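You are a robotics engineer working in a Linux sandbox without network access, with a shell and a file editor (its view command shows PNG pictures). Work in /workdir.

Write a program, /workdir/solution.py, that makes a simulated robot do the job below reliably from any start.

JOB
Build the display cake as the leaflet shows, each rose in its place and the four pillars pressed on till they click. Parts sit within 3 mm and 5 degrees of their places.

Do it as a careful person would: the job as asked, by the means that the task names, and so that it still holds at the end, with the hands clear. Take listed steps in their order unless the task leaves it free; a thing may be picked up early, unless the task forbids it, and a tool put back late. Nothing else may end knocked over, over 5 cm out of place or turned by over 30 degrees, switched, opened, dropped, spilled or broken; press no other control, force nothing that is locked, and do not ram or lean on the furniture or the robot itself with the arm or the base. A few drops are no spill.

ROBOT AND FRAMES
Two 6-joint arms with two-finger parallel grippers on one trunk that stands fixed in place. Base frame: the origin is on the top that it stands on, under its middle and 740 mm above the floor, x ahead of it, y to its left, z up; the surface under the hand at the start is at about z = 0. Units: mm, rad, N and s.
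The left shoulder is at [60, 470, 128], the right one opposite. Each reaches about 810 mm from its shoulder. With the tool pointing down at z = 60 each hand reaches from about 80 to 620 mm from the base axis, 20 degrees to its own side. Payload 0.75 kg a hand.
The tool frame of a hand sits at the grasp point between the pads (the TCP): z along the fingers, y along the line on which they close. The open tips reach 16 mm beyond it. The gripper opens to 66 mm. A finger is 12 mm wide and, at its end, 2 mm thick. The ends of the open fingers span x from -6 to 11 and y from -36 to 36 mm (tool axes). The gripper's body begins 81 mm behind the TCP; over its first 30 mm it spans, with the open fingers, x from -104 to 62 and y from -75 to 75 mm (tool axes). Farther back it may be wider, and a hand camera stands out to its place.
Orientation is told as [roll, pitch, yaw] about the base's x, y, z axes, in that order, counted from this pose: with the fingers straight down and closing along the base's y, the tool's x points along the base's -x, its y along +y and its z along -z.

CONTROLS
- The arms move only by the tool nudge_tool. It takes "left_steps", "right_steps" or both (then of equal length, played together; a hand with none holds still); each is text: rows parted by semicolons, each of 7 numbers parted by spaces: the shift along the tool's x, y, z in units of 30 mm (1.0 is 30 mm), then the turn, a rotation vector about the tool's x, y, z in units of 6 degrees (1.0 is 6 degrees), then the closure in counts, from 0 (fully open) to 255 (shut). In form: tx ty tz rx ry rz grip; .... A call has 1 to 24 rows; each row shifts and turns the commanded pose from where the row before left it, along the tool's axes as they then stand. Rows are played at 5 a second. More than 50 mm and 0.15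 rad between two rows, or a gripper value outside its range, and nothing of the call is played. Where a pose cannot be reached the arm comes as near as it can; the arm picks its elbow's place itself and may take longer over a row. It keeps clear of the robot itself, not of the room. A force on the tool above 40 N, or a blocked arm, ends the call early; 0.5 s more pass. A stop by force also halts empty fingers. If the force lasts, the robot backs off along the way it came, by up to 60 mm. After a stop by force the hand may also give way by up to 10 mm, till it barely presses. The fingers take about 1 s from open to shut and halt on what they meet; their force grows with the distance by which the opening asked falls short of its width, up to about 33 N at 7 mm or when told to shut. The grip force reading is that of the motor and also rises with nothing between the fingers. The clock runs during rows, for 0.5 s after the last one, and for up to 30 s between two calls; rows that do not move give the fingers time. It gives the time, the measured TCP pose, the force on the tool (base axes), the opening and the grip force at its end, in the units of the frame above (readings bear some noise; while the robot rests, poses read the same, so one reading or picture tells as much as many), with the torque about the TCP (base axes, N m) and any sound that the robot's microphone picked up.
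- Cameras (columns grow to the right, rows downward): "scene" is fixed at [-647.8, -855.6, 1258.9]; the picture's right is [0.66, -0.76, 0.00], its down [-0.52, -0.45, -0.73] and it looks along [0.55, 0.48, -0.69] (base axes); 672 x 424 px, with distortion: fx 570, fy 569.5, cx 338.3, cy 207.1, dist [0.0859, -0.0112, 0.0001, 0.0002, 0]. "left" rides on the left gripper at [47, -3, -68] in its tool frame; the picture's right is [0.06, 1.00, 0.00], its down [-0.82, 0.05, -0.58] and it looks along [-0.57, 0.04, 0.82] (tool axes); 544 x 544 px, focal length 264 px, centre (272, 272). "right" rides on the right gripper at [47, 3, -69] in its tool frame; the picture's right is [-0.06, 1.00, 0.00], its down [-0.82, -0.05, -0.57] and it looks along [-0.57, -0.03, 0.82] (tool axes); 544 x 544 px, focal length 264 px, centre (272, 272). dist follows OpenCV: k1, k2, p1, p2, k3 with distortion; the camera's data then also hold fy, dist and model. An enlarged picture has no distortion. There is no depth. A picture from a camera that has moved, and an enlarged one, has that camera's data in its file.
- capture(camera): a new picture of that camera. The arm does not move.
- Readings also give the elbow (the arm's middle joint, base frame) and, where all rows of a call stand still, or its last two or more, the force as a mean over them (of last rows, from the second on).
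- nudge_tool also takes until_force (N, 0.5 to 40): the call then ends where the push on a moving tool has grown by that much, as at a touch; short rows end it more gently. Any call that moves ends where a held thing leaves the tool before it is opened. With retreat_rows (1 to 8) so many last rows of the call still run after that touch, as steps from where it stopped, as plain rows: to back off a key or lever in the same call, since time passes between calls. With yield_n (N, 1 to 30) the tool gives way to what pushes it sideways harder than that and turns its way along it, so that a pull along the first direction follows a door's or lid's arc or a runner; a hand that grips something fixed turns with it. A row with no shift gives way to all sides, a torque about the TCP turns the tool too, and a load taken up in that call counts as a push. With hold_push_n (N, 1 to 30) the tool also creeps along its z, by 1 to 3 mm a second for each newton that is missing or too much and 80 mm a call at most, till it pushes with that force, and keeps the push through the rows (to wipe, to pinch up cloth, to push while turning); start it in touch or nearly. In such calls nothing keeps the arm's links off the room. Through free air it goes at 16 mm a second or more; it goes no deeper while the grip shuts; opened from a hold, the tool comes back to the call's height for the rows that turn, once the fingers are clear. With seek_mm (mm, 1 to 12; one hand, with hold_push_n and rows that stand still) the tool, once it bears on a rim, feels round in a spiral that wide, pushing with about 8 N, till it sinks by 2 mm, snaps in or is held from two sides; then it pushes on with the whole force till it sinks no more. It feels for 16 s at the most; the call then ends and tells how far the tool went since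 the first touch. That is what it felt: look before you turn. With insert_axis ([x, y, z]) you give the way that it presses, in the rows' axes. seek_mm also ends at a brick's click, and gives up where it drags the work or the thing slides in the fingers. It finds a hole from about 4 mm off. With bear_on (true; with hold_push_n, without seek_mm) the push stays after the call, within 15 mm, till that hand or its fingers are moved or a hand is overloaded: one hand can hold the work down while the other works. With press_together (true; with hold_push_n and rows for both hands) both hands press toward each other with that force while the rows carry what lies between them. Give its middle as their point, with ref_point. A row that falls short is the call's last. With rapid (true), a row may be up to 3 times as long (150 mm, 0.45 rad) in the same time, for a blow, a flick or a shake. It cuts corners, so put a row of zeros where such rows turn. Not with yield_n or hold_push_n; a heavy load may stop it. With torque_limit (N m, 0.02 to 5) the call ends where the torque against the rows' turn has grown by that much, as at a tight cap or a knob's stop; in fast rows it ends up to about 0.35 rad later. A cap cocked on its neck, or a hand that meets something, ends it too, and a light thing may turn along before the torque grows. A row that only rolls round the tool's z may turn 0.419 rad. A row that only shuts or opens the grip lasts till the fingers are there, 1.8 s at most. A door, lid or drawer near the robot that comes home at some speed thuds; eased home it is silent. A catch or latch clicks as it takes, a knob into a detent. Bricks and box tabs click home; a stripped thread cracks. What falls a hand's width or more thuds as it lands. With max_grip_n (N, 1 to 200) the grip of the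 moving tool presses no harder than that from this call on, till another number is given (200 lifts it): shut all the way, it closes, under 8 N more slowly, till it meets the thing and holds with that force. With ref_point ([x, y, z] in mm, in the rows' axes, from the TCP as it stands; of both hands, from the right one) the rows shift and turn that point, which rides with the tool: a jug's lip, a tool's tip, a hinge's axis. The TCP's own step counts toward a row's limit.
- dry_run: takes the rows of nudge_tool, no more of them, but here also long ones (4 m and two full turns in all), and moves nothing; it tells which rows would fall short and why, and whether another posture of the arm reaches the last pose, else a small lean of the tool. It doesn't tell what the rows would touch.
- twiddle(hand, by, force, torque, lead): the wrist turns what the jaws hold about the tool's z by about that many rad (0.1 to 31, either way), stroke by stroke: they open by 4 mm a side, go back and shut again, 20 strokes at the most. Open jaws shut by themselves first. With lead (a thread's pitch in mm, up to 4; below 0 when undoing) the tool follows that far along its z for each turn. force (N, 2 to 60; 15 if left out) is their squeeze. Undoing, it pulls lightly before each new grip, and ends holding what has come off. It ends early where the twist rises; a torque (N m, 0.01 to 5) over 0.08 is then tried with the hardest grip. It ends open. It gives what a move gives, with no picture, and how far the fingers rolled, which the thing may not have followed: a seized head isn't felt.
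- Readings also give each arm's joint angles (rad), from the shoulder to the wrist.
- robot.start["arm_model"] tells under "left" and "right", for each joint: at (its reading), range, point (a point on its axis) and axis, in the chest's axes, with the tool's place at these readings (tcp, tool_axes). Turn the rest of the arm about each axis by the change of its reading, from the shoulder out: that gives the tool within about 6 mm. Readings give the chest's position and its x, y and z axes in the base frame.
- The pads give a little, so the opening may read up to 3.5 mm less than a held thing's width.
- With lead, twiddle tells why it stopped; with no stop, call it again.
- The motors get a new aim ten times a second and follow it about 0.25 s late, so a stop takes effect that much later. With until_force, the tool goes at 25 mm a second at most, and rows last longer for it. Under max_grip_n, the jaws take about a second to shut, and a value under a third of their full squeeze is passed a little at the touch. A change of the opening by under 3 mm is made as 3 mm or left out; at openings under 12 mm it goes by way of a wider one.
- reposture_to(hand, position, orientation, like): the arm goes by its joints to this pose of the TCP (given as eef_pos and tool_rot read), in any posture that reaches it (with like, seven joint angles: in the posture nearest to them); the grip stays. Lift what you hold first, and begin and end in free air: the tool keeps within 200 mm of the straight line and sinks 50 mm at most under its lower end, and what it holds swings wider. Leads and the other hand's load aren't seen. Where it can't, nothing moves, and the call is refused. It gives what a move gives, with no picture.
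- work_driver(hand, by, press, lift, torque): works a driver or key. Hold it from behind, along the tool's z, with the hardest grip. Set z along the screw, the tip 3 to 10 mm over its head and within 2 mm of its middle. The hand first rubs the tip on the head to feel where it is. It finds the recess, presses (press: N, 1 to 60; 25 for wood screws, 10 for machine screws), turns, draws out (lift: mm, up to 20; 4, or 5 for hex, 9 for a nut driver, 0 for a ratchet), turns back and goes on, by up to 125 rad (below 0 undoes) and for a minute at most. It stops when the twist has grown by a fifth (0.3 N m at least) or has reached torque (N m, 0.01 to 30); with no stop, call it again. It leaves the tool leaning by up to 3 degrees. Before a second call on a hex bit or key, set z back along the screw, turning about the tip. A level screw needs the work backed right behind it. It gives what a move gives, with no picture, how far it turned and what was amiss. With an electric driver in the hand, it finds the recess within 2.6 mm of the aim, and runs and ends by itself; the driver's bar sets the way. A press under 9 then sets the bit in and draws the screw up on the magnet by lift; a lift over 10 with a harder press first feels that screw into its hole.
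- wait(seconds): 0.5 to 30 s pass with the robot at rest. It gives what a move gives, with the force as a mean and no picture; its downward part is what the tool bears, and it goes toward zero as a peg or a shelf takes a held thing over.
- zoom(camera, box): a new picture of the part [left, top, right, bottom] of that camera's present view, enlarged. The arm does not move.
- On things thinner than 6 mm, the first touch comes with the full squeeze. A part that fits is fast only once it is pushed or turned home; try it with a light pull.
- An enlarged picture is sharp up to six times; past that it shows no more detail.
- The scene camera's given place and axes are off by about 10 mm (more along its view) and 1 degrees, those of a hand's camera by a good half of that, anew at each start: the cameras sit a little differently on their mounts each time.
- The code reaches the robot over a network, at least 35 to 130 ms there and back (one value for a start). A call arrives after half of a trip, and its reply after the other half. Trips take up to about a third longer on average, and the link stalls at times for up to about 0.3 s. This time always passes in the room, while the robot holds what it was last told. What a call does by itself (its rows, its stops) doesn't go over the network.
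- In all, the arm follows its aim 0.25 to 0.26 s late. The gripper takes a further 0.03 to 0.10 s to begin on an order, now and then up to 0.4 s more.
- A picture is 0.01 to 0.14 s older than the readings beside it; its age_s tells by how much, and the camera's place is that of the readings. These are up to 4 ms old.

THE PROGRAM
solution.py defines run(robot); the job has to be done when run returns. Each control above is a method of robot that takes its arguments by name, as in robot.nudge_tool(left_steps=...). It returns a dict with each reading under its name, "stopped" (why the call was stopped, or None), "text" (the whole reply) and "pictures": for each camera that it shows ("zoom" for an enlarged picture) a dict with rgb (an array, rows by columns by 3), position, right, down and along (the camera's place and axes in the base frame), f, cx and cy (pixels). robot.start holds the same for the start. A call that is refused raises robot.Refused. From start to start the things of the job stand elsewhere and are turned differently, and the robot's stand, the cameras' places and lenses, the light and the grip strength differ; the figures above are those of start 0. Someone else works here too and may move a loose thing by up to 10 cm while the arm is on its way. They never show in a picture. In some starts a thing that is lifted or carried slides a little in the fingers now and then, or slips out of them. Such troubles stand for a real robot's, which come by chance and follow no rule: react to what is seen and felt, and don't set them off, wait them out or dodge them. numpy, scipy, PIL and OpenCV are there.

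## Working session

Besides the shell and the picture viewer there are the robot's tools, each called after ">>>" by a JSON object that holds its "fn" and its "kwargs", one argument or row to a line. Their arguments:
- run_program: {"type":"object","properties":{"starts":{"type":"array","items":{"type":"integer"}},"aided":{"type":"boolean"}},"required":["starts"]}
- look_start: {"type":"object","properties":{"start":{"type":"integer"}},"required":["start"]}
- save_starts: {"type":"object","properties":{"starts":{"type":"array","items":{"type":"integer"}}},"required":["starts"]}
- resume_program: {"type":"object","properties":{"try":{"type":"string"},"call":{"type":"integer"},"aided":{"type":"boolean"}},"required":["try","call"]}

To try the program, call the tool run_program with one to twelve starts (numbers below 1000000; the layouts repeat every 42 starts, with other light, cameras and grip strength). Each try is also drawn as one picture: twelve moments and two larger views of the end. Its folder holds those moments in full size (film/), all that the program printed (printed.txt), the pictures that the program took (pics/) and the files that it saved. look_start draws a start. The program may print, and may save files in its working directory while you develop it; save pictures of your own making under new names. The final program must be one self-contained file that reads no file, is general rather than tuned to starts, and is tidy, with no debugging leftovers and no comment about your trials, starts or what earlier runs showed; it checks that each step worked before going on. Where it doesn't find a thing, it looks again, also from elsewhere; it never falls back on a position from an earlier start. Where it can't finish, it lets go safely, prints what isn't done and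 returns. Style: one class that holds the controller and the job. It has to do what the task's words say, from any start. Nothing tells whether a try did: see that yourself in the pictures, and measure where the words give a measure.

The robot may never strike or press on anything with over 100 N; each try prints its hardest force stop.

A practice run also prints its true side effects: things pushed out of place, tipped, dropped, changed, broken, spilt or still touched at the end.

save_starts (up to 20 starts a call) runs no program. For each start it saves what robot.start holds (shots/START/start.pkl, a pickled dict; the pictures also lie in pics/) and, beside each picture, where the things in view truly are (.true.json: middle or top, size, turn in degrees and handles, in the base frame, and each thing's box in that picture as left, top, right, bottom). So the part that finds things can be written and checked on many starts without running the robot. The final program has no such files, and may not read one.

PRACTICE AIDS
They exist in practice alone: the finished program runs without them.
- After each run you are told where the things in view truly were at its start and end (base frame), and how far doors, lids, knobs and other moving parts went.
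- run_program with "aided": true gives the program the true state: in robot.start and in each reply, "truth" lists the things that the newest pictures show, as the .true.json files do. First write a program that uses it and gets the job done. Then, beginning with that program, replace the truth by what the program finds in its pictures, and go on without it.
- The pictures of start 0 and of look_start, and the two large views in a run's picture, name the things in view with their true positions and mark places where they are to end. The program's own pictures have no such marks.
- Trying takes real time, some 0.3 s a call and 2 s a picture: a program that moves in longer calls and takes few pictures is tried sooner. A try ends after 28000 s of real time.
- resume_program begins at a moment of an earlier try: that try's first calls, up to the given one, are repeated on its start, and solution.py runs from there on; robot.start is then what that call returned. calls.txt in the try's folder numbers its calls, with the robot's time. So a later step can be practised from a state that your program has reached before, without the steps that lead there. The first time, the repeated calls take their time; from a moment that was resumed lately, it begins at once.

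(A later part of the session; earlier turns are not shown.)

```bash
cd /workdir && for s in 268; do echo "#### $s"; sed -n '/===== white rose/,/add white rose/p' runs/037_start$s/log.txt | cut -c1-230; done; grep -E "=====|> put_down" runs/037_start263/log.txt | cut -c1-150;  grep -E "=====|> put_down" runs/037_start268/log.txt | cut -c1-150
```

```text
#### 268
[442 614 v109] ===== white rose
[451 634 v111]   found white rose [110.1 108.    0.7] tilt 0.5 az 159 head -6.2
[451 634 v111] inspect [110.1 108.    0.7] tilt 0.5 az 159 head -6.2 
[456 646 v111] plan ('right', True, 28.0, 44.0, 2.22, 'grip', '[ 5.6 -1.5 38.9] tilt 140.0 az 165 head -15.0', 'target', '[ 283.3 -102.6   66.8] tilt 0.0 az 75 head -119.7') 
[461 655 v112] pick (False, 43.9, 0.1) 
[472 678 v114]   found white rose [92.  84.8 14.7] tilt 90.6 az -134 head 44.2
[472 678 v114] inspect None 
[480 695 v116]   found white rose [92.  85.2 14.7] tilt 89.5 az -134 head -133.3
[480 695 v116] inspect [92.  85.2 14.7] tilt 89.5 az -134 head -133.3 
[486 709 v118]   found white rose [  9.6 -20.1  15.5] tilt 90.0 az -22 head -31.4
[486 709 v118] inspect None 
[490 721 v119]   found white rose [93.9 84.5 15.5] tilt 90.0 az -136 head -159.2
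[490 721 v119] inspect None 
[498 736 v121]   found white rose [92.  85.2 14.6] tilt 89.8 az -134 head -133.4
[498 736 v121] inspect [92.  85.2 14.6] tilt 89.8 az -134 head -133.4 
[506 751 v123]   found white rose [  7.4 -30.    1.8] tilt 55.0 az -16 head -16.3
[506 751 v123] inspect None 
[510 760 v124] spot_near white rose 1 3 [] 2s
[510 760 v124] inspect None 
[514 770 v125]   found white rose [91.6 85.3 15.5] tilt 90.2 az -134 head 44.2
[523 789 v127]   found white rose [92.2 84.9 14.7] tilt 90.4 az -135 head 45.9
[523 789 v127] inspect [92.2 84.9 14.7] tilt 90.4 az -135 head 45.9 
[531 810 v129]   found white rose [91.9 85.2 14. ] tilt 89.6 az -134 head -134.4
[531 810 v129] inspect [91.9 85.2 14. ] tilt 89.6 az -134 head -134.4 
[533 816 v129] plan ('left', False, 28.0, 44.0, 13.76, 'grip', '[-7.8  0.  18.2] tilt 45.0 az -0 head 180.0', 'target', '[221.7 157.2  15.5] tilt 90.0 az 80 head 1.8') 
[546 833 v130] pick (True, 26.7, 6.0) 
[546 833 v130] > put_down [221.7 157.2  15.5] tilt 90.0 az 80 head 1.8
[548 834 v131] in hand True 0.91 moved [-2.7 -0.5  0.5  0.6  6.4  5.4] open 26.7
[554 850 v132] in hand True 0.92 moved [-0.3 -0.1 -0.1 -0.2  0.1  4.4] open 26.7
[555 851 v132] NOTE None ["left hand out of reach, approached as far as the arm can: row 3 (row 3: the arm would meet the robot's body; short by 5.0 mm and 0.017 rad)"]
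[555 851 v132] put_down None 
[555 851 v132] GIVE UP left 26.7
[555 851 v132] > put_down [490.7 402.8  33.3] tilt 138.0 az 180 head -19.8
[557 852 v133] in hand True 0.92 moved [ 0.2 -0.   0.   0.1  0.  -6.2] open 26.7
[563 864 v134] in hand True 0.90 moved [ 0.1  0.   0.  -0.   0.   5.9] open 26.7
[569 869 v134] lower (1.0, array([-0.1,  0.9, -1.1,  0.1,  0.1,  0.4]), array([ 0.2, -0.2,  1.7])) 
[571 871 v134] put_down None 
[577 878 v136]   found white rose [487.9 415.1  32.6] tilt 138.4 az -154 head 25.9
[577 878 v136] inspect [487.9 415.1  32.6] tilt 138.4 az -154 head 25.9 
[579 882 v136] plan ('left', False, 28.0, 44.0, 11.43, 'grip', '[-7.8  0.  18.2] tilt 45.0 az -0 head 180.0', 'target', '[407.9 261.2  15.5] tilt 90.0 az 100 head 100.3') 
[590 894 v137] pick (True, 26.4, 5.9) 
[590 894 v137] > put_down [407.9 261.2  15.5] tilt 90.0 az 100 head 100.3
[592 896 v138] in hand True 0.91 moved [-2.2 -0.7  0.5 -1.6  5.7 -0.4] open 26.4
[597 906 v139] in hand True 0.92 moved [ 0.   0.  -0.   0.1  0.3  0.7] open 26.4
[604 912 v139] lower (0.2, array([-0.2,  0.3,  0.3,  0. ,  0. , -0.1]), array([ 0.4, -2.1, -0.3])) 
[606 914 v139] put_down None 
[612 920 v141]   found white rose [407.9 263.9  15. ] tilt 89.7 az 100 head 100.1
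[612 920 v141] inspect [407.9 263.9  15. ] tilt 89.7 az 100 head 100.1 
[614 924 v141] plan ('left', True, 28.0, 44.0, 9.11, 'grip', '[-6.4  0.  38.4] tilt 135.0 az 0 head 180.0', 'target', '[ 283.3 -102.6   66.8] tilt 0.0 az -56 head -104.7') 
[626 941 v142] pick (True, 26.1, 7.0) 
[628 942 v143] in hand True 0.95 moved [ 0.8 -0.7 -0.2  0.1  0.8  0.1] open 26.1
[628 942 v143] turn changed -60
[634 956 v144] in hand True 0.99 moved [ 0.  -0.   0.  -0.  -0.   0.3] open 26.1
[639 961 v147] over cake q=0.95 at [-0.9  1.2 47.6] lean [-0.1  0.6] head -59.4 surprise [ 0.2 -0.   0.2  0.1 -0.6  0.2] cake moved [ 0.2 -0.3 -0. ]
[639 961 v147] watch ('left', 'right') 
[644 965 v149] over cake q=0.95 at [-0.3  0.5 28.7] lean [0.6 0.1] head -59.6 surprise [-0.3 -0.2  0.2 -0.4 -0.4  0.5] cake moved [ 0.   0.2 -0. ]
[649 969 v151] over cake q=0.92 at [-0.3 -0.1 20.1] lean [-0.   0.6] head -60.0 surprise [ 0.3 -0.  -0.  -0.3 -0.6 -0.1] cake moved [-0. -0.  0.]
[656 974 v151] lower (-0.1, array([ 1.3,  0.2, -0.1, -0.2, -0.3, -0.2]), array([ 0.8, -1.8,  2.8])) 
[659 976 v153] over cake q=0.75 at [ 0.6 -0.8  0.5] lean [-0.1 -0.4] head -60.0 surprise [0.3 0.  0.5 0.6 0.6 0.2] cake moved [ 0.4 -0.6 -0.1]
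[659 976 v153] insert True 
[659 976 v153] fit_part ('left', 'right') 
[664 980 v155] over cake q=0.78 at [ 0.5 -0.6  0.5] lean [-0.1 -0.3] head -60.2 surprise [-0.8  0.  -0.  -0.1 -0.1  0. ] cake moved [-0.5  0.8  0.2]
[664 980 v155] add white rose True
[111 246 v32] ===== red rose
[143 299 v39] > put_down [457.1 213.2  20.7] tilt 90.0 az 80 head 73.2
[234 408 v57] ===== pink rose
[299 487 v73] ===== yellow rose
[362 561 v89] ===== white rose
[386 598 v92] > put_down [235.2 258.   15.5] tilt 90.0 az -100 head -109.0
[468 696 v110] ===== pillar
[532 775 v124] ===== pillar
[556 809 v127] > put_down [ 287.7 -379.5   12.6] tilt 91.0 az 60 head -120.0
[630 901 v143] ===== pillar
[654 937 v146] > put_down [ 211.3 -383.4   12.6] tilt 91.0 az 100 head 6.3
[729 1021 v162] ===== pillar
[750 1052 v165] > put_down [ 212.1 -214.8   12.6] tilt 91.0 az -40 head 140.0
[821 1135 v181] ===== upper plate
[881 1207 v197] ===== top tier
[903 1239 v200] > put_down [181.1  83.7  -0. ] tilt 0.0 az 100 head -90.0
[987 1342 v218] ===== topper
[108 225 v32] ===== red rose
[157 311 v43] > put_down [447.5 246.   20.7] tilt 90.0 az -160 head -160.0
[231 390 v61] ===== pink rose
[298 465 v77] ===== yellow rose
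[442 614 v109] ===== white rose
[546 833 v130] > put_down [221.7 157.2  15.5] tilt 90.0 az 80 head 1.8
[555 851 v132] > put_down [490.7 402.8  33.3] tilt 138.0 az 180 head -19.8
[590 894 v137] > put_down [407.9 261.2  15.5] tilt 90.0 az 100 head 100.3
[664 980 v155] ===== pillar
[734 1058 v169] ===== pillar
[805 1138 v183] ===== pillar
[829 1171 v186] > put_down [ 289.4 -212.7   12.6] tilt 91.0 az -80 head -175.7
[902 1262 v202] ===== pillar
[924 1295 v205] > put_down [ 364.7 -373.7   12.6] tilt 91.0 az -80 head 21.3
[1005 1397 v221] ===== upper plate
[1075 1473 v237] ===== top tier
[1098 1505 v240] > put_down [189.1  90.3  -0. ] tilt 0.0 az -104 head -75.0
[1177 1598 v258] ===== topper
[1198 1630 v261] > put_down [461.  280.4  -0. ] tilt 0.0 az 40 head 140.0
```

```bash
cd /workdir && cat dev/off.py && cat dev/tr.py && sed -n 1,400p src/e_*.py | head -420; ls src
```

```text
import sys,pickle,glob,json,time
exec(''.join(open(f).read() for f in sorted(glob.glob('/workdir/src/[a-h]_*.py'))))
np.set_printoptions(precision=2,suppress=True,linewidth=200)
from PIL import Image
def mkview(P):
    return Record(pose=camera_pose(P),f=P['f'],centre=np.array([P['cx'],P['cy']]),rgb=P['rgb'].astype(np.float32),hidden=np.zeros(P['rgb'].shape[:2],bool))
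def mkctl(state):
    for t in state['things']+[h for h in state['held'].values() if h]:
        if t.kind in SHAPES: t.shape=SHAPES[t.kind]
    state.setdefault('claim',dict.fromkeys(HANDS)); state.setdefault('built',[state['cake']])
    c=CakeBuilder.__new__(CakeBuilder); vars(c).update(state); c.robot=Record(start=pickle.load(open('/workdir/shots/0/start.pkl','rb'))); return c
def loadview(run,i):
    d=pickle.load(open('/workdir/runs/%s/views/%03d.pkl'%(run,i),'rb')); c=mkctl(d.pop('state')); v=Record(**d)
    if not isinstance(v.joints,dict): v.joints={**c.joints,v.hand:v.joints}; v.openings=dict(c.opening)
    v.rgb=v.rgb*v.balance; v.hidden=np.zeros(v.rgb.shape[:2],bool); return c,v
def overlay(view,items,reach=1,k=1,flip=True,text=''):
    im=cv2.resize(np.clip(view.rgb,0,255).astype(np.uint8),None,fx=k,fy=k,interpolation=cv2.INTER_AREA if k<1 else cv2.INTER_CUBIC)
    hid=cv2.resize(view.hidden.astype(np.uint8),None,fx=k,fy=k)>0
    im[hid&~ndimage.binary_erosion(hid)]=(80,80,255)
    for shape,pose in items:
        e=find_edges(view,shape,pose,reach); u=project(view,carry(pose,e.points))[0]; g=edge_gaps(e,pose)
        for p,f,gg,n in zip(u,e.found,g,0.2*reach+0.3*e.size+e.slack):
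            cv2.circle(im,tuple(int(v) for v in (p*k-.5)*16),14,(0,255,0) if f and abs(gg)<2*n else (255,0,255) if f else (255,255,0),-1,cv2.LINE_AA,4)
    im=np.ascontiguousarray(im[::-1,::-1] if flip else im); cv2.putText(im,str(text),(3,14),0,.45,(255,255,0),1); return im
def sheet(ims,out='/workdir/v/a.png',cols=3):
    h=max(i.shape[0] for i in ims); w=max(i.shape[1] for i in ims); W=np.zeros((h*((len(ims)+cols-1)//cols),w*min(cols,len(ims)),3),np.uint8)
    for i,im in enumerate(ims): W[i//cols*h:i//cols*h+im.shape[0],i%cols*w:i%cols*w+im.shape[1]]=im
    Image.fromarray(W).save(out)
def sup_gaps(e,shape,pose):
    g=np.zeros(len(e.points))
    for i in set(e.pieces):
        m=e.pieces==i; u=project(e.view,carry(pose,shape[i].points))[0]
        g[m]=((e.normals[m]@u.T).max(1)-np.sum(e.spots[m]*e.normals[m],1))*e.size[m]
    return g
def fit_shape(groups,build,par,spread,reaches=(2,1.5,1,1,.6,.6),fixed=(),sig=3,verbose=True):
    """groups: list of [views,pose]; optimises par (dict) and poses"""
    keys=[k for k in par if k not in fixed]; p0=dict(par); spread=np.array(spread,float); org=[g[1] for g in groups]; st=[np.zeros(6) for g in groups]
    def P(i,x):
        m=shift(*org[i][:3,3]); return m@twist(x*spread)@inverse(m)@org[i]
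    for reach in reaches:
        sh=build(par); shs=[build({**par,k:par[k]+1e-2}) for k in keys]
        H=np.eye(len(keys))/sig**2; g=np.array([par[k]-p0[k] for k in keys])/sig**2; back=[]; meds=[]
        for i,(views,_) in enumerate(groups):
            E=[find_edges(v,sh,P(i,st[i]),reach) for v in views]; N=[.2*reach+.3*e.size+e.slack for e in E]
            res=lambda s,x:np.concatenate([(sup_gaps(e,s,P(i,x))/n)[e.found] for e,n in zip(E,N)])
            r=res(sh,st[i])
            J=np.stack([(res(sh,st[i]+d)-r)/1e-4 for d in np.eye(6)*1e-4]+[(res(s,st[i])-r)/1e-2 for s in shs],1)
            w=1/(1+r**2); A=J.T@(J*w[:,None]); b=J.T@(w*r); A[:6,:6]+=np.eye(6); b[:6]+=st[i]
            Ai=np.linalg.inv(A[:6,:6]); H+=A[6:,6:]-A[6:,:6]@Ai@A[:6,6:]; g+=b[6:]-A[6:,:6]@Ai@b[:6]; back.append((Ai,A[:6,6:],b[:6]))
            meds.append(np.median(abs(np.concatenate([(sup_gaps(e,sh,P(i,st[i]))/e.size)[e.found] for e in E]))))
        dx=-np.linalg.solve(H,g)
        for k,v in zip(keys,dx): par[k]+=v
        for i,(Ai,B,b) in enumerate(back):
            st[i]=st[i]-Ai@(b+B@dx); groups[i][1]=P(i,st[i])
    if verbose: print(' '.join('%s=%.2f(%.2f)'%(k,par[k],s) for k,s in zip(keys,np.sqrt(np.diag(np.linalg.inv(H))))),'| med px %.2f'%np.median(meds))
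    return par
exec(open('/workdir/dev/off.py').read())
run=sys.argv[1]; hand=sys.argv[2]; a,b=int(sys.argv[3]),int(sys.argv[4])
tr=pickle.load(open('/workdir/runs/%s/trace.pkl'%run,'rb'))
st,_=pickle.load(open('/workdir/runs/%s/end.pkl'%run,'rb')); c=mkctl(st)
for n,cmd,j,rep in tr:
    if a<=n<=b:
        t=c.tool(hand,j[hand]); tc=c.tool(hand,cmd[hand])
        lines=[l for l in rep['text'].split('\n') if not l.startswith(('left_','right_','chest','clock'))]
        print(n,np.round(t[:3,3],1),'cmd-act',np.round((tc-t)[:3,3],1),'q',np.round(j[hand],3),'dq',np.round((cmd[hand]-j[hand])*1e3),'F',rep[hand+'_contact_force'],rep[hand+'_opening'],rep['stopped'],' '.join(lines)[:150])
# ---------------------------------------------------------------- controller


class CakeBuilder:
    """Drives the two arms and builds the cake."""

    def __init__(self, robot):
        self.robot = robot
        self.random = np.random.default_rng(0)
        # The latest readings, and how many clicks and stops by force there have been.
        self.joints, self.opening, self.force, self.clicks, self.knocks = {}, {}, {}, 0, 0
        self.note(robot.start)
        # What each arm was last told, how far that has to lead the readings, and what the hand holds.
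        self.command, self.closure = dict(self.joints), dict.fromkeys(HANDS, 0)
        self.trim = {hand: np.zeros(6) for hand in HANDS}
        self.held = dict.fromkeys(HANDS)
        # The postures that an arm is about to take, and the tool poses that have failed with the present part.
        self.claim, self.barred = dict.fromkeys(HANDS), {hand: [] for hand in HANDS}
        # The arms' errors, how badly the views of the cake disagree with them, and the hands' cameras.
        self.errors, self.misfit = {hand: np.zeros(17) for hand in HANDS}, 0.0
        self.lens = {hand: robot.start["pictures"][hand] for hand in HANDS}
        self.mount = {hand: inverse(arm_links(hand, self.joints[hand])[2]) @ camera_pose(self.lens[hand])
                      for hand in HANDS}
        self.balance = {hand: np.ones(3, np.float32) for hand in HANDS}
        # All that is known of the room, what of it belongs to the cake, and where a search begins.
        self.table = WORK_AREA
        self.things = [thing("fixtures", np.eye(4), FIXTURES), thing("unknown", np.eye(4), UNKNOWN_TABLE),
                       thing("unknown", shift(x=395) @ turn(Y, LEAFLET_LEAN), UNKNOWN_LEAFLET)]
        self.cake, self.built, self.last_point = None, [], np.array([140.0, 0.0, 0.0])

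    # --- the arms as read and as they truly stand

    def note(self, reply):
        """Takes in the readings of a reply."""
        for hand in HANDS:
            tool = shift(*reply[hand + "_eef_pos"])
            tool[:3, :3] = Rotation.from_euler("xyz", reply[hand + "_tool_rot"]).as_matrix()
            self.joints[hand] = arm_joints(hand, tool @ DOWN)
            self.opening[hand] = reply[hand + "_opening"]
            self.force[hand] = np.array(reply[hand + "_contact_force"], float)
        self.reply, self.is_moving = reply, True
        self.clicks += any(sound in reply["text"] for sound in ("snap", "click"))
        self.knocks += "passed its limit" in reply["text"]

    def base_error(self, hand):
        shoulder = shift(*SHOULDER[hand])
        return shoulder @ twist(np.r_[self.errors[hand][6:11], 0]) @ inverse(shoulder)

    def links(self, hand, joints=None):
        """True poses of upper arm, forearm and tool at these joint readings."""
        joints = self.joints[hand] if joints is None else joints
        base = self.base_error(hand)
        return [base @ link for link in arm_links(hand, joints + self.errors[hand][:6])]

    def tool(self, hand, joints=None):
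        return self.links(hand, joints)[2]

    def eye(self, hand):
        """The camera's true pose in the tool frame."""
        return self.mount[hand] @ twist(self.errors[hand][11:])

    def joints_for(self, hand, tool):
        """Joint readings at which the tool truly has these pose(s)."""
        joints = arm_joints(hand, inverse(self.base_error(hand)) @ tool) - self.errors[hand][:6]
        joints[..., (3, 5)] = (joints[..., (3, 5)] + np.pi) % (2 * np.pi) - np.pi
        return joints

    # --- collisions

    def balls(self, hand, joints, opening=None):
        """Centres (..., n, 3) and radii of balls that fill an arm: load, fingers, hand, links.

        With an opening given, the hand is taken to be empty.
        """
        upper, fore, tool = self.links(hand, joints)
        fingers = finger_balls(opening or self.opening[hand])
        groups = [(tool, fingers), (tool, HAND_BALLS), (fore, FORE_BALLS), (upper, UPPER_BALLS)]
        if self.held[hand] and not opening:
            groups.insert(0, (tool @ self.held[hand].pose, shape_balls(self.held[hand].shape)))
        return (np.concatenate([carry(pose, b[:, :3]) for pose, b in groups], -2),
                np.concatenate([b[:, 3] + 4 * (b[:, 3] > 12) for _, b in groups]))

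    def thing_gaps(self, centres, radii, skip=()):
        """For each piece of each thing, how far each set of balls (n, balls, 3) is from it."""
        gaps = []
        for item in self.things:
            if among(item, skip):
                continue
            local = carry(inverse(item.pose), centres)
            low = np.min([p.middle - p.half for p in item.shape], 0) - FAR
            high = np.max([p.middle + p.half for p in item.shape], 0) + FAR
            rows, columns = np.nonzero(np.all((local > low - radii[:, None]) & (local < high + radii[:, None]), -1))
            for solid in item.shape if len(rows) else ():
                gap = np.full(len(centres), FAR)
                np.minimum.at(gap, rows, depth_outside(solid, local[rows, columns]) - radii[columns])
                gaps.append(gap)
        return gaps

    def other_balls(self, hand):
        """Balls that fill the other arm, also in the postures that it is about to take."""
        other = OTHER[hand]
        joints = np.vstack([self.joints[other]] + (self.claim[other] or []))
        centres, radii = self.balls(other, joints)
        return centres.reshape(-1, 3), np.tile(radii, len(joints))

    def gaps(self, hand, joints, opening=None, skip=()):
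        """Distances (obstacles, n) from the arm at joints (n, 6) to the table and all else.

        With an opening given, a grip is being planned: the load and the other arm are left out.
        """
        centres, radii = self.balls(hand, joints, opening)
        walls = np.minimum(self.table[1, :2] - centres[..., :2], centres[..., Y:Z] - self.table[0, Y]).min(-1)
        gaps = [(centres[..., Z] - radii).min(1), (walls - radii).min(1) - 5]
        gaps += self.thing_gaps(centres, radii, skip)
        links = len(FORE_BALLS) + len(UPPER_BALLS)
        own = length(centres[:, :-links - 3, None] - centres[:, None, -links:])
        gaps.append((own - radii[:-links - 3, None] - radii[-links:]).min((1, 2)) + 8)
        if not opening:
            others, sizes = self.other_balls(hand)
            room = cdist(centres.reshape(-1, 3), others) - sizes
            gaps.append((room.min(1).reshape(len(joints), -1) - radii).min(1) - 5)
        return np.array(gaps)

    def strain(self, hand, tools, least=1.0, **options):
        """How awkward each tool pose is; infinite where it is out of reach or collides."""
        joints = self.joints_for(hand, tools).reshape(-1, 6)
        room = np.minimum(joints - JOINT_LOW, JOINT_HIGH - joints)
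        cost, inside = np.full(len(joints), np.inf), room.min(1) > 0.015
        if inside.any():
            gaps = self.gaps(hand, joints[inside], **options)
            awkward = (np.sum(np.maximum(1 - gaps / 16, 0) ** 2, 0) * 2
                       + np.sum(np.maximum(1 - room[inside] / JOINT_MARGIN, 0) ** 2, 1)
                       + 0.1 * joints[inside, 3] ** 2 + 0.03 * joints[inside, 5] ** 2)
            cost[inside] = np.where(gaps.min(0) >= least, awkward, np.inf)
        return cost.reshape(tools.shape[:-2])

    # --- motion

    def rows(self, hand, path):
        """The rows that take a hand's command through these joint angles, as an argument of nudge_tool."""
        poses = arm_links(hand, np.vstack([self.command[hand], path]))[2]
        steps = untwist(inverse(poses[:-1]) @ poses[1:]) / np.repeat([30, 6 * DEG], 3)
        return {hand + "_steps": "; ".join(" ".join(f"{v:.5f}" for v in step) + f" {self.closure[hand]}"
                                           for step in steps)}

    def joint_line(self, hand, first, last, step):
        """Joint angles from first to last, with the tool moving about step (mm) between them."""
        probes = self.tool(hand, np.linspace(first, last, 9))
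        moves = untwist(inverse(probes[:-1]) @ probes[1:])
        way = 8 * max(length(moves[:, :3]).max(), 260 * length(moves[:, 3:]).max())
        count = int(max(way, 220 * abs(last - first).max()) / step) + 1
        return np.linspace(first, last, count + 1)[1:]

    def play(self, hand, path, **options):
        """Plays commanded joint angles; tells whether the arm got through them."""
        for start in range(0, len(path), 24):
            rows = path[start:start + 24]
            try:
                self.note(self.robot.nudge_tool(**self.rows(hand, rows), **options))
            except self.robot.Refused:
                return False
            self.command[hand] = rows[-1]
            if self.reply["stopped"] or "out of reach" in self.reply["text"]:
                self.command[hand], self.trim[hand] = self.joints[hand], np.zeros(6)
                return False
        return True

    def permits(self, hand, tools):
        """Whether the robot's own guard lets the tool come to the last of these poses by way of the others."""
        goals = np.clip(self.joints_for(hand, tools), JOINT_LOW, JOINT_HIGH)
        path = np.vstack([np.linspace(self.command[hand], goals[0], 9)[1:], goals[1:]])
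        return f" {len(path)} (row" not in self.robot.dry_run(**self.rows(hand, path))["text"]

    def drive(self, hand, joints, step=30):
        """Moves the joints in a straight line to these readings."""
        return self.play(hand, self.joint_line(hand, self.command[hand], joints + self.trim[hand], step))

    def steer(self, hand, tool, step=12):
        """One short, straight move to a tool pose, allowing for the joints' friction."""
        now, goal = self.tool(hand), self.joints_for(hand, tool)
        count = int(apart(now, tool, 200) / step) + 1
        lead = self.trim[hand] + JOINT_FRICTION * np.tanh((goal - self.joints[hand]) / 0.002)
        done = self.play(hand, self.joints_for(hand, between(now, tool, count)) + lead)
        if done:
            self.trim[hand] = self.trim[hand] + 0.7 * np.clip(goal - self.joints[hand], -0.02, 0.02)
        return done

    def settle(self, hand, tool, within):
        """Steers to a tool pose until the fingers, or the foot of what they hold, are within that many mm.

        Height counts less than the way across. Tells whether nothing stopped the arm.
        """
        def is_there():
            now, goal = self.tool(hand) @ tip, tool @ tip
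            return length(np.r_[(now - goal)[:3, 3] * (1, 1, 0.35), 25 * untwist(inverse(now) @ goal)[3:]]) < within

        tip = self.held[hand].pose if self.held[hand] else np.eye(4)
        for _ in range(10):
            if is_there() and self.is_moving and within <= 1:
                self.rest(0.7)
            if is_there():
                break
            if not self.steer(hand, tool):
                return False
        return True

    def route(self, hand, goal):
        """Joint angles of the corners of a free way to the goal, or None."""
        start = self.joints[hand]
        ends = np.array([start, goal])
        tools = self.tool(hand, ends)
        at_ends = self.gaps(hand, ends) - 1
        if at_ends[:, 1].min() < -1.5 or np.any((goal < JOINT_LOW - 0.05) | (goal > JOINT_HIGH + 0.03)):
            return None
        raised = self.joints_for(hand, shift(z=[[30], [70], [130], [200]]) @ tools).reshape(-1, 6)
        for count in (0, 40, 200, 200, 200, 200):
            scattered = start + (goal - start) * self.random.random((count, 1))
            scattered += self.random.normal((0, -0.3, 0, 0, 0, 0), (0.4, 0.35, 0.4, 0.4, 0.4, 0.4), (count, 6))
            nodes = np.clip(np.vstack([raised, scattered]), JOINT_LOW + 0.02, JOINT_HIGH - 0.02)
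            nodes = np.vstack([ends, nodes[self.gaps(hand, nodes).min(0) > 12]])
            costs = cdist(nodes * JOINT_WEIGHT, nodes * JOINT_WEIGHT) + 0.15
            free = set()
            for _ in range(60):
                before, chain = dijkstra(costs, indices=0, return_predecessors=True)[1], [1]
                while chain[0] > 0:
                    chain.insert(0, before[chain[0]])
                if chain[0] < 0:
                    break
                for a, b in set(zip(chain, chain[1:])) - free:
                    line = self.joint_line(hand, nodes[a], nodes[b], 12)
                    away = cdist(self.tool(hand, line)[:, :3, 3], tools[:, :3, 3])
                    gaps = self.gaps(hand, line)
                    if (np.any(gaps.min(0) < np.minimum((at_ends.min(0) + 0.2 * away).min(1), 22))
                            or np.any(gaps[0] < np.minimum((at_ends[0] + 0.5 * away).min(1), 90))):
                        costs[a, b] = costs[b, a] = 0
                        break
                    free.add((a, b))
                else:
                    return nodes[chain[1:]]
        return None

    def travel(self, hand, tool):
        """Takes the tool to a pose by a free way; tells whether it got there."""
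        corners = self.route(hand, self.joints_for(hand, tool))
        if corners is None:
            return False
        return all(self.drive(hand, joints, 20 if self.held[hand] else 32) for joints in corners)

    def grip(self, hand, opening, force=200):
        self.closure[hand] = int(np.clip(255 * (1 - opening / FULL_OPENING), 0, 255))
        self.play(hand, np.array([self.command[hand]] * 2), max_grip_n=force)

    def rest(self, seconds):
        self.note(self.robot.wait(seconds=seconds))
        self.is_moving = False

    def park(self, hand):
        """Draws a hand back over its own side of the table, well above everything."""
        swing, reach, height = grid([20, 0, 35], [260, 220, 300], [330, 380])
        swing = SIDE[hand] * swing * DEG
        tools = shift(*SHOULDER[hand][:2], height) @ turn(Z, swing) @ shift(x=reach) @ DOWN
        if length(tools[:, :3, 3] - self.tool(hand)[:3, 3]).min() < 25:
            return True
        order = np.argsort(self.strain(hand, tools, 15))
        if not any(self.travel(hand, tool) for tool in tools[order[:3]]):
            return False
        if self.closure[hand] and not self.held[hand]:
            self.grip(hand, FULL_OPENING)
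        return True

    # --- pictures

    def look(self, hand, point=None, width=None):
        """A view from a hand's camera: all of it, or enlarged to width (mm) round a point."""
        if self.is_moving:
            self.rest(0.7)
        lens, pose = self.lens[hand], self.tool(hand) @ self.eye(hand)
        size = len(lens["rgb"])
        pixel, half = (0, 0), size // 2
        if point is not None:
            camera = Record(pose=pose, f=lens["f"], centre=np.array([lens["cx"], lens["cy"]]))
            pixel, depth = project(camera, point)
            half = int(np.clip(width / 2 * camera.f / depth, 46, half))
        u, v = (int(p) for p in np.clip(pixel, half, size - half))
        picture = self.robot.zoom(camera=hand, box=[u - half, v - half, u + half, v + half])["pictures"]["zoom"]
        return Record(hand=hand, joints=dict(self.joints), openings=dict(self.opening), pose=pose, f=picture["f"],
                      centre=np.array([picture["cx"], picture["cy"]]), rgb=picture["rgb"] * self.balance[hand])

    def mask(self, view, point=None, skip=()):
        """The view with a mark on what the arms and the known things hide of a point, or else on all they cover."""
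        hidden = np.zeros(view.rgb.shape[:2], np.uint8)
        eye, bodies = view.pose[:3, 3], []
        for hand in HANDS:
            centres, radii = self.balls(hand, view.joints[hand])
            pixels, depths = project(view, centres)
            seen = (depths > 1.2 * radii + 4) & (radii > 12) & (abs(pixels).max(1) < 2e4)
            if point is not None:
                seen &= length(centres - eye) - radii < length(point - eye) + 5
            sizes = radii * view.f * length(centres - eye) / depths ** 2
            for pixel, size in zip(pixels[seen], sizes[seen]):
                cv2.circle(hidden, tuple(int(p) for p in pixel), int(size), 1, -1)
            tool, held = self.tool(hand, view.joints[hand]), self.held[hand]
            bodies.append((finger_shape(view.openings[hand] - 1), tool))
            if held and not among(held, skip):
                bodies.append((held.shape, tool @ held.pose))
        for item in self.things:
            if among(item, skip):
                continue
            shape = item.shape
            if point is not None:
                way = carry(inverse(item.pose), [point, point + unit(eye - point)])
                shape = [p for p in shape if np.diff(depth_outside(p, way))[0] < 0]
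            bodies += [(shape, item.pose)] if shape else []
        for shape, pose in bodies:
            hidden[draw(view, shape, pose)[0] >= 0] = 1
        return Record(**{**vars(view), "hidden": cv2.dilate(hidden, np.ones((5, 5), np.uint8)) > 0})

    def aims(self, hand, point, distance, elevation, azimuth, roll, pitch):
        """Tool poses from which the camera sees a point (angles in degrees)."""
        return (shift(*point) @ turn(Z, azimuth * DEG) @ turn(Y, (elevation - 90) * DEG) @ shift(z=distance) @ DOWN
                @ turn(Z, (90 + roll) * DEG) @ turn(X, pitch * DEG) @ inverse(self.eye(hand)))

    # --- calibration

    def find_cake(self, hand, sightings):
        """Looks at the middle of the table, and ever farther from it, until a view shows the cake."""
        for spread in range(0, 120, 10):
            point = np.r_[self.random.normal(self.cake.pose[:2, 3] if self.cake else (310, 0), spread), 60]
            tools = self.aims(hand, point, *grid([330, 380], [55, 70], SIDE[hand] * np.r_[30:80:15], [0], [16]))
            costs = self.strain(hand, tools, 25)
            if (np.isfinite(costs.min()) and self.travel(hand, tools[costs.argmin()])
                    and self.sight_cake(self.look(hand), sightings)):
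                return True
        return False

    def calibrate(self, hand, sightings):
        """Looks at the cake from many postures and learns the arm's errors from that."""
        low, high = (190, 30, -180, -70, -8), (380, 88, 180, 70, 14)
        drawn = self.random.uniform(low, high, (1500, 5)).T
        tools = self.aims(hand, self.cake.pose[:3, 3] + (0, 0, 70), *drawn)
        tools = tools[self.strain(hand, tools, 25) < 1.2]
        postures, chosen = self.joints_for(hand, tools), [self.joints[hand]]
        for _ in range(CALIBRATION_VIEWS):
            chosen.append(postures[cdist(postures * POSTURE_WEIGHT, np.array(chosen) * POSTURE_WEIGHT).min(1).argmax()])
        tools = list(self.tool(hand, np.array(chosen[1:])))
        while tools:
            away = length((self.joints_for(hand, np.array(tools)) - self.joints[hand]) * JOINT_WEIGHT)
            if self.travel(hand, tools.pop(away.argmin())):
                known = sum(s.hand == hand for s in sightings) > 2
                self.sight_cake(self.look(hand, self.cake.pose[:3, 3] + (0, 0, 60), 280 if known else 350), sightings)
        return sum(s.hand == hand for s in sightings) >= 5

    def sight_cake(self, view, sightings):
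        """Measures the cake in a view, if it is seen, and brings arms and cake into line with all such views."""
        view = self.mask(view, skip=self.things)
        pose = measure_cake(view, self.cake and self.cake.pose)
        if pose is None:
            return False
        if not any(s.hand == view.hand for s in sightings):
            self.balance[view.hand] = self.balance[view.hand] * white_balance(view, pose)
        if not self.cake:
            self.cake = thing("bottom tier", standing(pose))
        sightings.append(Record(hand=view.hand, joints=view.joints[view.hand], cake=inverse(view.pose) @ pose))
        start, top = self.cake.pose, shift(z=PLATE_TOP)

        def residuals(x):
            self.errors = dict(zip(HANDS, x[:34].reshape(2, 17) * ERROR_SPREAD))
            self.cake.pose = start @ shift(x[34], x[35]) @ turn(Z, x[36] / 100)
            gaps = [x[:34]]
            for hand in {s.hand for s in sightings}:
                joints, cakes = map(np.array, zip(*[(s.joints, s.cake) for s in sightings if s.hand == hand]))
                off = untwist(inverse(self.cake.pose @ top) @ self.tool(hand, joints) @ self.eye(hand) @ cakes @ top)
                off = (off / (0.25, 0.25, 0.3, 0.002, 0.002, 0.0015)).ravel()
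                gaps.append(off / (1 + off ** 2 / 9) ** 0.25)
            return np.concatenate(gaps)

        guess = np.r_[np.ravel([self.errors[hand] / ERROR_SPREAD for hand in HANDS]), 0, 0, 0]
        self.misfit = np.sum(residuals(least_squares(residuals, guess, max_nfev=12).x) ** 2)
        return True

a_geometry.py
b_shapes.py
c_vision.py
d_finding.py
e_motion.py
f_survey.py
g_handling.py
h_job.py
z_run.py
```

```bash
cd /workdir && python dev/tr.py 037_start257 left 887 902 | cut -c1-260; echo; python dev/tr.py 037_start271 right 829 870 | cut -c1-260; echo;  python dev/tr.py 037_start268 right 452 465 | cut -c1-260
```

```text
888 [478.2 210.1 120.6] cmd-act [-22.6  71.1  25. ] q [0.55 0.33 1.5  0.03 1.08 0.15] dq [ -113.    22.  -135.     9.   448. -1088.] F [5.9, -3.1, -0.7] 56.6 None left joints allow a turn about the tool's z of: [3.142, -2.793]
889 [478.6 210.5 103.6] cmd-act [ 2.9  1.3 26.4] q [0.55 0.33 1.56 0.03 0.99 0.16] dq [ -1. -16. -67. -10.  88.   3.] F [0.6, -0.2, 0.7] 56.6 None left joints allow a turn about the tool's z of: [3.142, -2.793]
890 [478.5 210.6 100.1] cmd-act [3.  1.2 0. ] q [0.55 0.34 1.57 0.03 0.99 0.15] dq [ -1.   6.  -9. -14.   2.  10.] F [-2.4, 0.9, 0.5] 56.6 None left joints allow a turn about the tool's z of: [3.142, -2.793]
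891 [479.7 211.3  95.3] cmd-act [3.  0.2 2.6] q [0.55 0.35 1.56 0.02 0.99 0.17] dq [ -2.   2. -11.  -4.   4.  -6.] F [-5.0, 3.2, 0.1] 56.6 None left joints allow a turn about the tool's z of: [3.142, -2.793]
892 [482.7 209.4  97.1] cmd-act [ 2.8  2.  -1.4] q [0.55 0.36 1.54 0.02 1.   0.17] dq [ -1.   6.  -4. -17.  -1.  10.] F [-4.4, 3.2, 0.3] 56.6 None left joints allow a turn about the tool's z of: [3.142, -2.793]
893 [483.  209.3  97.3] cmd-act [6.1 2.4 0.4] q [0.55 0.36 1.54 0.02 1.   0.17] dq [ -4.  10. -16. -20.   3.  11.] F [-4.1, 2.4, -0.2] 56.6 None 
895 [483.5 210.1  75.3] cmd-act [ 5.5  1.7 22.4] q [0.55 0.38 1.58 0.   0.93 0.17] dq [ -5. -13. -59.  -8.  74.   5.] F [0.5, -1.3, 3.0] 56.6 None left joints allow a turn about the tool's z of: [3.142, -2.793]
896 [484.2 209.6  61.1] cmd-act [ 2.3  2.7 10. ] q [0.55 0.41 1.6  0.   0.9  0.19] dq [ -2. -10. -19. -15.  32.   2.] F [0.5, -0.2, 2.4] 56.6 None left joints allow a turn about the tool's z of: [3.142, -2.793]
897 [483.6 209.6  52.7] cmd-act [3.4 3.4 4.2] q [0.55 0.41 1.62 0.   0.86 0.18] dq [ -4.   2. -20. -15.  27.   8.] F [1.1, 0.3, 1.0] 56.6 None left joints allow a turn about the tool's z of: [3.142, -2.793]
898 [483.4 209.7  52.3] cmd-act [ 3.2  3.5 -3.4] q [0.55 0.41 1.62 0.   0.86 0.18] dq [ -5.  10.  -5. -14.  -1.   2.] F [1.2, 0.3, 1.7] 56.6 None 
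899 [483.4 209.6  51. ] cmd-act [ 3.2  3.7 -2.1] q [0.55 0.41 1.62 0.   0.86 0.18] dq [ -5.   8.  -6. -14.   3.   2.] F [1.4, -0.4, 5.2] 35.0 None left joints allow a turn about the tool's z of: [3.142, -2.793]
900 [483.1 209.8  50.7] cmd-act [ 3.5  3.5 -1.8] q [0.55 0.41 1.62 0.   0.86 0.18] dq [ -5.   8.  -7. -14.   3.   2.] F [-1.0, 0.8, 1.5] 56.0 None left joints allow a turn about the tool's z of: [3.142, -2.793]
901 [483.5 210.7  91.5] cmd-act [  3.1   2.6 -42.6] q [0.55 0.37 1.55 0.01 0.99 0.18] dq [  -5.   57.   64.  -16. -126.   10.] F [0.2, -0.9, -3.7] 56.0 None left joints allow a turn about the tool's z of: [3.142, -2.793]
902 [425.3 180.  154.2] cmd-act [ 63.8  30.8 -48.8] q [0.52 0.42 1.26 0.38 1.55 0.88] dq [  29.  -70.  270. -385. -557. -700.] F [-5.5, 2.3, -1.8] 56.0 None left joints allow a turn about the tool's z of: [3.84, -2.094]

830 [196.4  57.2 172.5] cmd-act [ 109.3 -356.3  161.1] q [ 1.24  0.56  0.96  0.22  1.48 -0.88] dq [-645. -713.  426. -192.  437.  872.] F [-2.5, -7.0, -1.5] 56.0 None right joints allow a turn about the tool's z of: [3.84, -2.094]
831 [198.   62.  108.3] cmd-act [ 0.  -1.8 64.9] q [ 1.24  0.58  1.14  0.23  1.26 -0.93] dq [  -5.  -16. -189.    0.  207.   50.] F [0.3, 1.4, 2.2] 56.0 None right joints allow a turn about the tool's z of: [3.84, -2.094]
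832 [199.2  60.2 100.9] cmd-act [-0.9  0.8  2.3] q [ 1.24  0.58  1.15  0.23  1.25 -0.93] dq [ 0. -2. -3.  5.  2.  3.] F [0.8, 0.5, 2.0] 56.0 None right joints allow a turn about the tool's z of: [3.84, -2.094]
833 [199.2  60.1 100.4] cmd-act [-0.2 -0.5 -4.2] q [ 1.24  0.59  1.15  0.23  1.26 -0.93] dq [-2.  5.  6.  8. -5.  1.] F [0.7, 1.0, 2.0] 56.0 None 
835 [198.2  60.   76.1] cmd-act [ 0.8 -0.5 20.1] q [ 1.24  0.6   1.2   0.24  1.19 -0.95] dq [ -3. -13. -46.  -3.  64.  21.] F [0.9, 0.6, 1.2] 56.0 None right joints allow a turn about the tool's z of: [4.014, -2.094]
836 [197.5  60.1  61.2] cmd-act [-0.3 -1.  10.2] q [ 1.24  0.62  1.23  0.25  1.15 -0.96] dq [ -4. -10. -17.   7.  33.   9.] F [-0.5, 1.0, 2.8] 56.0 None right joints allow a turn about the tool's z of: [4.014, -2.094]
837 [196.8  59.6  53.5] cmd-act [-0.3 -0.9  3.3] q [ 1.23  0.63  1.24  0.26  1.13 -0.97] dq [ -2.  -1. -10.   3.  20.   3.] F [-0.2, -0.1, 3.1] 56.0 None right joints allow a turn about the tool's z of: [4.014, -2.094]
838 [197.1  59.   51.9] cmd-act [-0.6 -0.7 -3.2] q [ 1.23  0.63  1.25  0.26  1.13 -0.97] dq [-2.  4.  4.  9. -2. -4.] F [-1.0, -2.5, 0.6] 56.0 None 
839 [198.4  59.7  54. ] cmd-act [-1.9 -1.4 -5.3] q [ 1.23  0.63  1.24  0.26  1.14 -0.97] dq [-2.  4. 12. 14. -7. -2.] F [-0.5, -4.0, -2.2] 56.0 None right joints allow a turn about the tool's z of: [4.014, -2.094]
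840 [196.   59.9  52.4] cmd-act [0.2 2.5 7.2] q [ 1.24  0.63  1.24  0.25  1.13 -0.97] dq [ -3.  -7. -10.  12.   5.  -5.] F [-0.4, 0.2, -0.4] 56.0 None right joints allow a turn about the tool's z of: [4.014, -2.094]
841 [196.9  59.1  53.8] cmd-act [-2.7  0.5  1.1] q [ 1.24  0.63  1.24  0.25  1.14 -0.97] dq [  2.  -8.  13.  10. -13.  -1.] F [-1.9, -3.7, 0.0] 56.0 None right joints allow a turn about the tool's z of: [4.014, -2.094]
842 [197.6  59.7  54.9] cmd-act [0.3 1.  2.2] q [ 1.23  0.63  1.23  0.26  1.14 -0.97] dq [-5. -5.  5. 15. -8. -3.] F [-0.5, -2.9, 0.3] 56.0 None 
843 [197.7  60.1  55.3] cmd-act [0.1 0.6 1.8] q [ 1.23  0.63  1.23  0.26  1.14 -0.97] dq [-3. -5.  5. 11. -7. -0.] F [-1.9, -4.4, 0.4] 35.0 None right joints allow a turn about the tool's z of: [4.014, -2.094]
844 [197.8  60.7  55.5] cmd-act [0.  0.  1.6] q [ 1.23  0.63  1.23  0.26  1.14 -0.98] dq [-3. -5.  6. 11. -5.  2.] F [0.7, 0.4, 0.4] 56.0 None right joints allow a turn about the tool's z of: [4.014, -2.094]
845 [197.3  59.3  91.3] cmd-act [  0.6   1.5 -34.3] q [ 1.23  0.6   1.16  0.25  1.25 -0.95] dq [  -2.   25.   76.   18. -115.  -23.] F [-0.4, 1.0, -2.4] 56.0 None right joints allow a turn about the tool's z of: [4.014, -2.094]
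846 [196.7  59.7 152.6] cmd-act [  1.    2.3 -43.6] q [ 1.23  0.59  0.97  0.24  1.46 -0.91] dq [  -2.  -12.  171.   16. -198.  -41.] F [1.0, 0.3, -2.8] 56.0 None right joints allow a turn about the tool's z of: [3.84, -2.094]
847 [ 306.6 -295.3  333.9] cmd-act [-110.1  355.  -164.6] q [ 0.59 -0.15  1.38  0.05  1.91 -0.02] dq [ 639.  712. -413.  205. -448. -882.] F [3.2, 2.5, 3.3] 56.0 None right joints allow a turn about the tool's z of: [2.967, -2.967]
848 [ 306.5 -295.6  332.9] cmd-act [-3.3 -2.5  1.9] q [ 0.59 -0.15  1.38  0.05  1.91 -0.02] dq [  6. -11.   4. -10.   7.  10.] F [0.6, 0.0, 0.6] 66.1 None right joints allow a turn about the tool's z of: [2.967, -2.967]
849 [ 306.5 -295.6  332.9] cmd-act [-3.3 -2.5  1.9] q [ 0.59 -0.15  1.38  0.05  1.91 -0.02] dq [  6. -11.   4. -10.   7.  10.] F [0.9, 0.3, -0.2] 66.1 None left joints allow a turn about the tool's z of: [3.665, -2.443]
850 [ 306.5 -295.6  333. ] cmd-act [-3.3 -2.5  1.8] q [ 0.59 -0.15  1.38  0.05  1.91 -0.02] dq [  6. -11.   5. -10.   7.  10.] F [0.3, 0.7, 1.2] 66.1 None 
852 [ 306.5 -295.7  333. ] cmd-act [-3.3 -2.4  1.8] q [ 0.59 -0.15  1.38  0.05  1.91 -0.02] dq [  6. -11.   5. -10.   7.  11.] F [1.0, 0.2, 0.4] 66.1 None left joints allow a turn about the tool's z of: [1.92, -4.014]
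853 [ 306.5 -295.7  333. ] cmd-act [-3.3 -2.4  1.8] q [ 0.59 -0.15  1.38  0.05  1.91 -0.02] dq [  6. -11.   5. -10.   7.  11.] F [1.0, 0.6, 0.8] 66.1 None 
855 [ 306.5 -295.7  333.1] cmd-act [-3.3 -2.4  1.7] q [ 0.59 -0.15  1.38  0.05  1.91 -0.02] dq [  6. -11.   5. -10.   7.  11.] F [1.1, 0.0, 0.6] 66.1 None left joints allow a turn about the tool's z of: [2.967, -2.967]
856 [ 306.6 -296.   333.1] cmd-act [-3.4 -2.1  1.7] q [ 0.59 -0.15  1.38  0.04  1.91 -0.02] dq [  6. -10.   5.  -8.   7.  11.] F [-0.8, -0.2, -0.9] 56.0 None right joints allow a turn about the tool's z of: [2.967, -2.967]
858 [171.7  10.3 176.2] cmd-act [ 131.5 -308.4  158.5] q [ 1.23  0.53  1.    0.28  1.7  -1.85] dq [-638. -690.  391. -242.  215. 1842.] F [-1.8, -5.5, -2.1] 56.0 None right joints allow a turn about the tool's z of: [4.887, -1.047]
859 [173.2  15.5 110.6] cmd-act [-1.9 -2.7 64.9] q [ 1.23  0.56  1.16  0.28  1.5  -1.9 ] dq [  -3.  -24. -174.   12.  197.   50.] F [0.2, 0.9, 0.7] 56.0 None right joints allow a turn about the tool's z of: [4.887, -1.047]
860 [172.   13.8 102.9] cmd-act [-0.3  0.2  2.5] q [ 1.23  0.56  1.19  0.28  1.49 -1.91] dq [-2. -3. -2.  8.  4. -0.] F [-0.5, 1.8, 1.0] 56.0 None right joints allow a turn about the tool's z of: [4.887, -1.047]
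861 [171.7  13.3 102.3] cmd-act [-0.2 -0.6 -3.2] q [ 1.24  0.56  1.19  0.28  1.49 -1.91] dq [-4.  6.  3. 10.  1. -2.] F [1.4, 0.4, 1.7] 56.0 None 
863 [173.6  13.1  77.1] cmd-act [-2.1 -0.4 22. ] q [ 1.23  0.58  1.24  0.28  1.41 -1.93] dq [ -0. -14. -48.   7.  71.  25.] F [1.0, 1.6, 1.6] 56.0 None right joints allow a turn about the tool's z of: [4.887, -1.047]
864 [173.6  12.3  62.2] cmd-act [-0.4 -0.8 10.8] q [ 1.23  0.6   1.26  0.3   1.38 -1.94] dq [ -2. -12. -15.   3.  30.   8.] F [0.0, 0.2, 1.5] 56.0 None right joints allow a turn about the tool's z of: [4.887, -1.047]
865 [173.4  12.2  54.5] cmd-act [-1.2 -1.2  3.3] q [ 1.23  0.6   1.28  0.3   1.36 -1.95] dq [-3. -2. -6. 10. 19.  8.] F [-0.1, 1.6, 2.1] 56.0 None right joints allow a turn about the tool's z of: [4.887, -1.047]
866 [173.1  12.4  53.4] cmd-act [-3.1 -1.2 -4.4] q [ 1.23  0.61  1.28  0.3   1.35 -1.95] dq [ 4.  5.  8.  3. -3.  3.] F [1.4, 1.0, 2.4] 56.0 None 
867 [172.4  11.8  52.2] cmd-act [-2.4 -0.6 -3.2] q [ 1.23  0.61  1.28  0.29  1.35 -1.95] dq [ 2.  3.  7.  7. -5. -1.] F [1.9, 2.3, 6.0] 35.0 None right joints allow a turn about the tool's z of: [4.887, -1.047]
868 [172.3  11.1  52. ] cmd-act [-2.3  0.1 -3.1] q [ 1.23  0.61  1.28  0.29  1.36 -1.95] dq [  2.   2.   8.   7. -10.  -0.] F [0.4, -1.8, 0.0] 56.0 None right joints allow a turn about the tool's z of: [4.887, -1.047]
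869 [172.1  11.5  90.5] cmd-act [ -2.1  -0.2 -41.6] q [ 1.23  0.58  1.2   0.28  1.48 -1.91] dq [  -0.   32.   89.   17. -126.  -41.] F [-0.1, 0.5, -2.6] 56.0 None right joints allow a turn about the tool's z of: [4.887, -1.047]
870 [172.7  11.6 151.3] cmd-act [ -1.6   2.  -46.5] q [ 1.23  0.56  1.02  0.28  1.68 -1.86] dq [   1.  -10.  173.   11. -200.  -48.] F [0.5, 0.2, -2.7] 56.0 None right joints allow a turn about the tool's z of: [4.887, -1.047]

452 [ 360.5 -472.   327.7] cmd-act [-0.5  2.   2.3] q [ 0.   -0.15  1.41 -0.03  1.9   0.04] dq [ 18.  -1.  -7. -18.   6.  15.] F [-0.6, -0.2, -1.2] 66.0 None left joints allow a turn about the tool's z of: [2.443, -3.491]
453 [ 360.6 -472.   327.7] cmd-act [-0.6  2.   2.3] q [ 0.01 -0.15  1.41 -0.03  1.9   0.04] dq [ 17.  -1.  -7. -16.   5.  15.] F [-0.7, -0.1, 0.6] 66.0 None left joints allow a turn about the tool's z of: [2.967, -2.967]
454 [ 360.6 -472.1  327.7] cmd-act [-0.6  2.1  2.3] q [ 0.01 -0.15  1.41 -0.03  1.9   0.04] dq [ 17.  -1.  -7. -16.   5.  15.] F [-0.9, 0.6, 0.1] 66.0 None left joints allow a turn about the tool's z of: [2.967, -2.967]
455 [ 360.6 -471.8  327.6] cmd-act [-0.6  1.8  2.4] q [ 0.01 -0.15  1.41 -0.03  1.9   0.04] dq [ 18.  -1.  -8. -18.   6.  17.] F [-0.2, 0.1, 0.8] 43.9 None right joints allow a turn about the tool's z of: [2.967, -2.967]
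457 [195.3  66.5 146.6] cmd-act [ 164.7 -536.5  183.4] q [ 1.13  0.71  0.89  0.55  1.54 -1.33] dq [-1111.  -862.   511.  -600.   357.  1393.] F [-2.4, -6.6, -0.2] 43.9 None right joints allow a turn about the tool's z of: [4.363, -1.571]
458 [113.5 104.  113.4] cmd-act [ 82.8 -35.   32.2] q [ 1.27  0.82  0.82  0.62  1.5  -1.51] dq [-144. -107.   64.  -61.   38.  167.] F [-2.4, -6.9, -0.1] 43.9 None right joints allow a turn about the tool's z of: [4.538, -1.396]
459 [114.9 106.9  88.1] cmd-act [ 0.2 -0.8 26.5] q [ 1.27  0.84  0.87  0.63  1.43 -1.56] dq [ -4. -17. -52.   7.  58.  44.] F [0.0, 0.2, 1.2] 43.9 None right joints allow a turn about the tool's z of: [4.538, -1.396]
460 [114.7 106.9  86.5] cmd-act [ 0.4 -0.9 -1.9] q [ 1.27  0.84  0.88  0.63  1.43 -1.56] dq [ -5.  -1.  14.  14.  -6. -11.] F [0.3, 0.3, 1.5] 43.9 None 
462 [114.9 104.9 103.9] cmd-act [  0.2   1.1 -19.3] q [ 1.27  0.85  0.81  0.62  1.5  -1.51] dq [ -5.  -3.  78.  25. -75. -61.] F [-0.4, -0.8, -1.6] 43.9 None right joints allow a turn about the tool's z of: [4.538, -1.396]
463 [ 394.9 -411.5  311.9] cmd-act [-280.2  518.4 -195.4] q [ 0.14 -0.03  1.33  0.04  1.85 -0.14] dq [ 1132.   858.  -526.   579.  -357. -1371.] F [4.4, 1.1, 3.6] 43.9 None right joints allow a turn about the tool's z of: [3.142, -2.793]
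464 [ 365.4 -471.2  326.5] cmd-act [ 26.   62.3 -11.6] q [ 0.01 -0.13  1.39 -0.03  1.9   0.04] dq [ 157.   88.  -57.   53.  -43. -160.] F [3.6, -0.5, 2.5] 43.9 None right joints allow a turn about the tool's z of: [2.967, -2.967]
465 [ 364.3 -471.   326.5] cmd-act [-4.3  1.   3.5] q [ 0.01 -0.13  1.39 -0.03  1.9   0.04] dq [ 17. -18.   7. -22.  -0.  14.] F [4.5, 0.9, 1.1] 66.0 None right joints allow a turn about the tool's z of: [2.967, -2.967]
```

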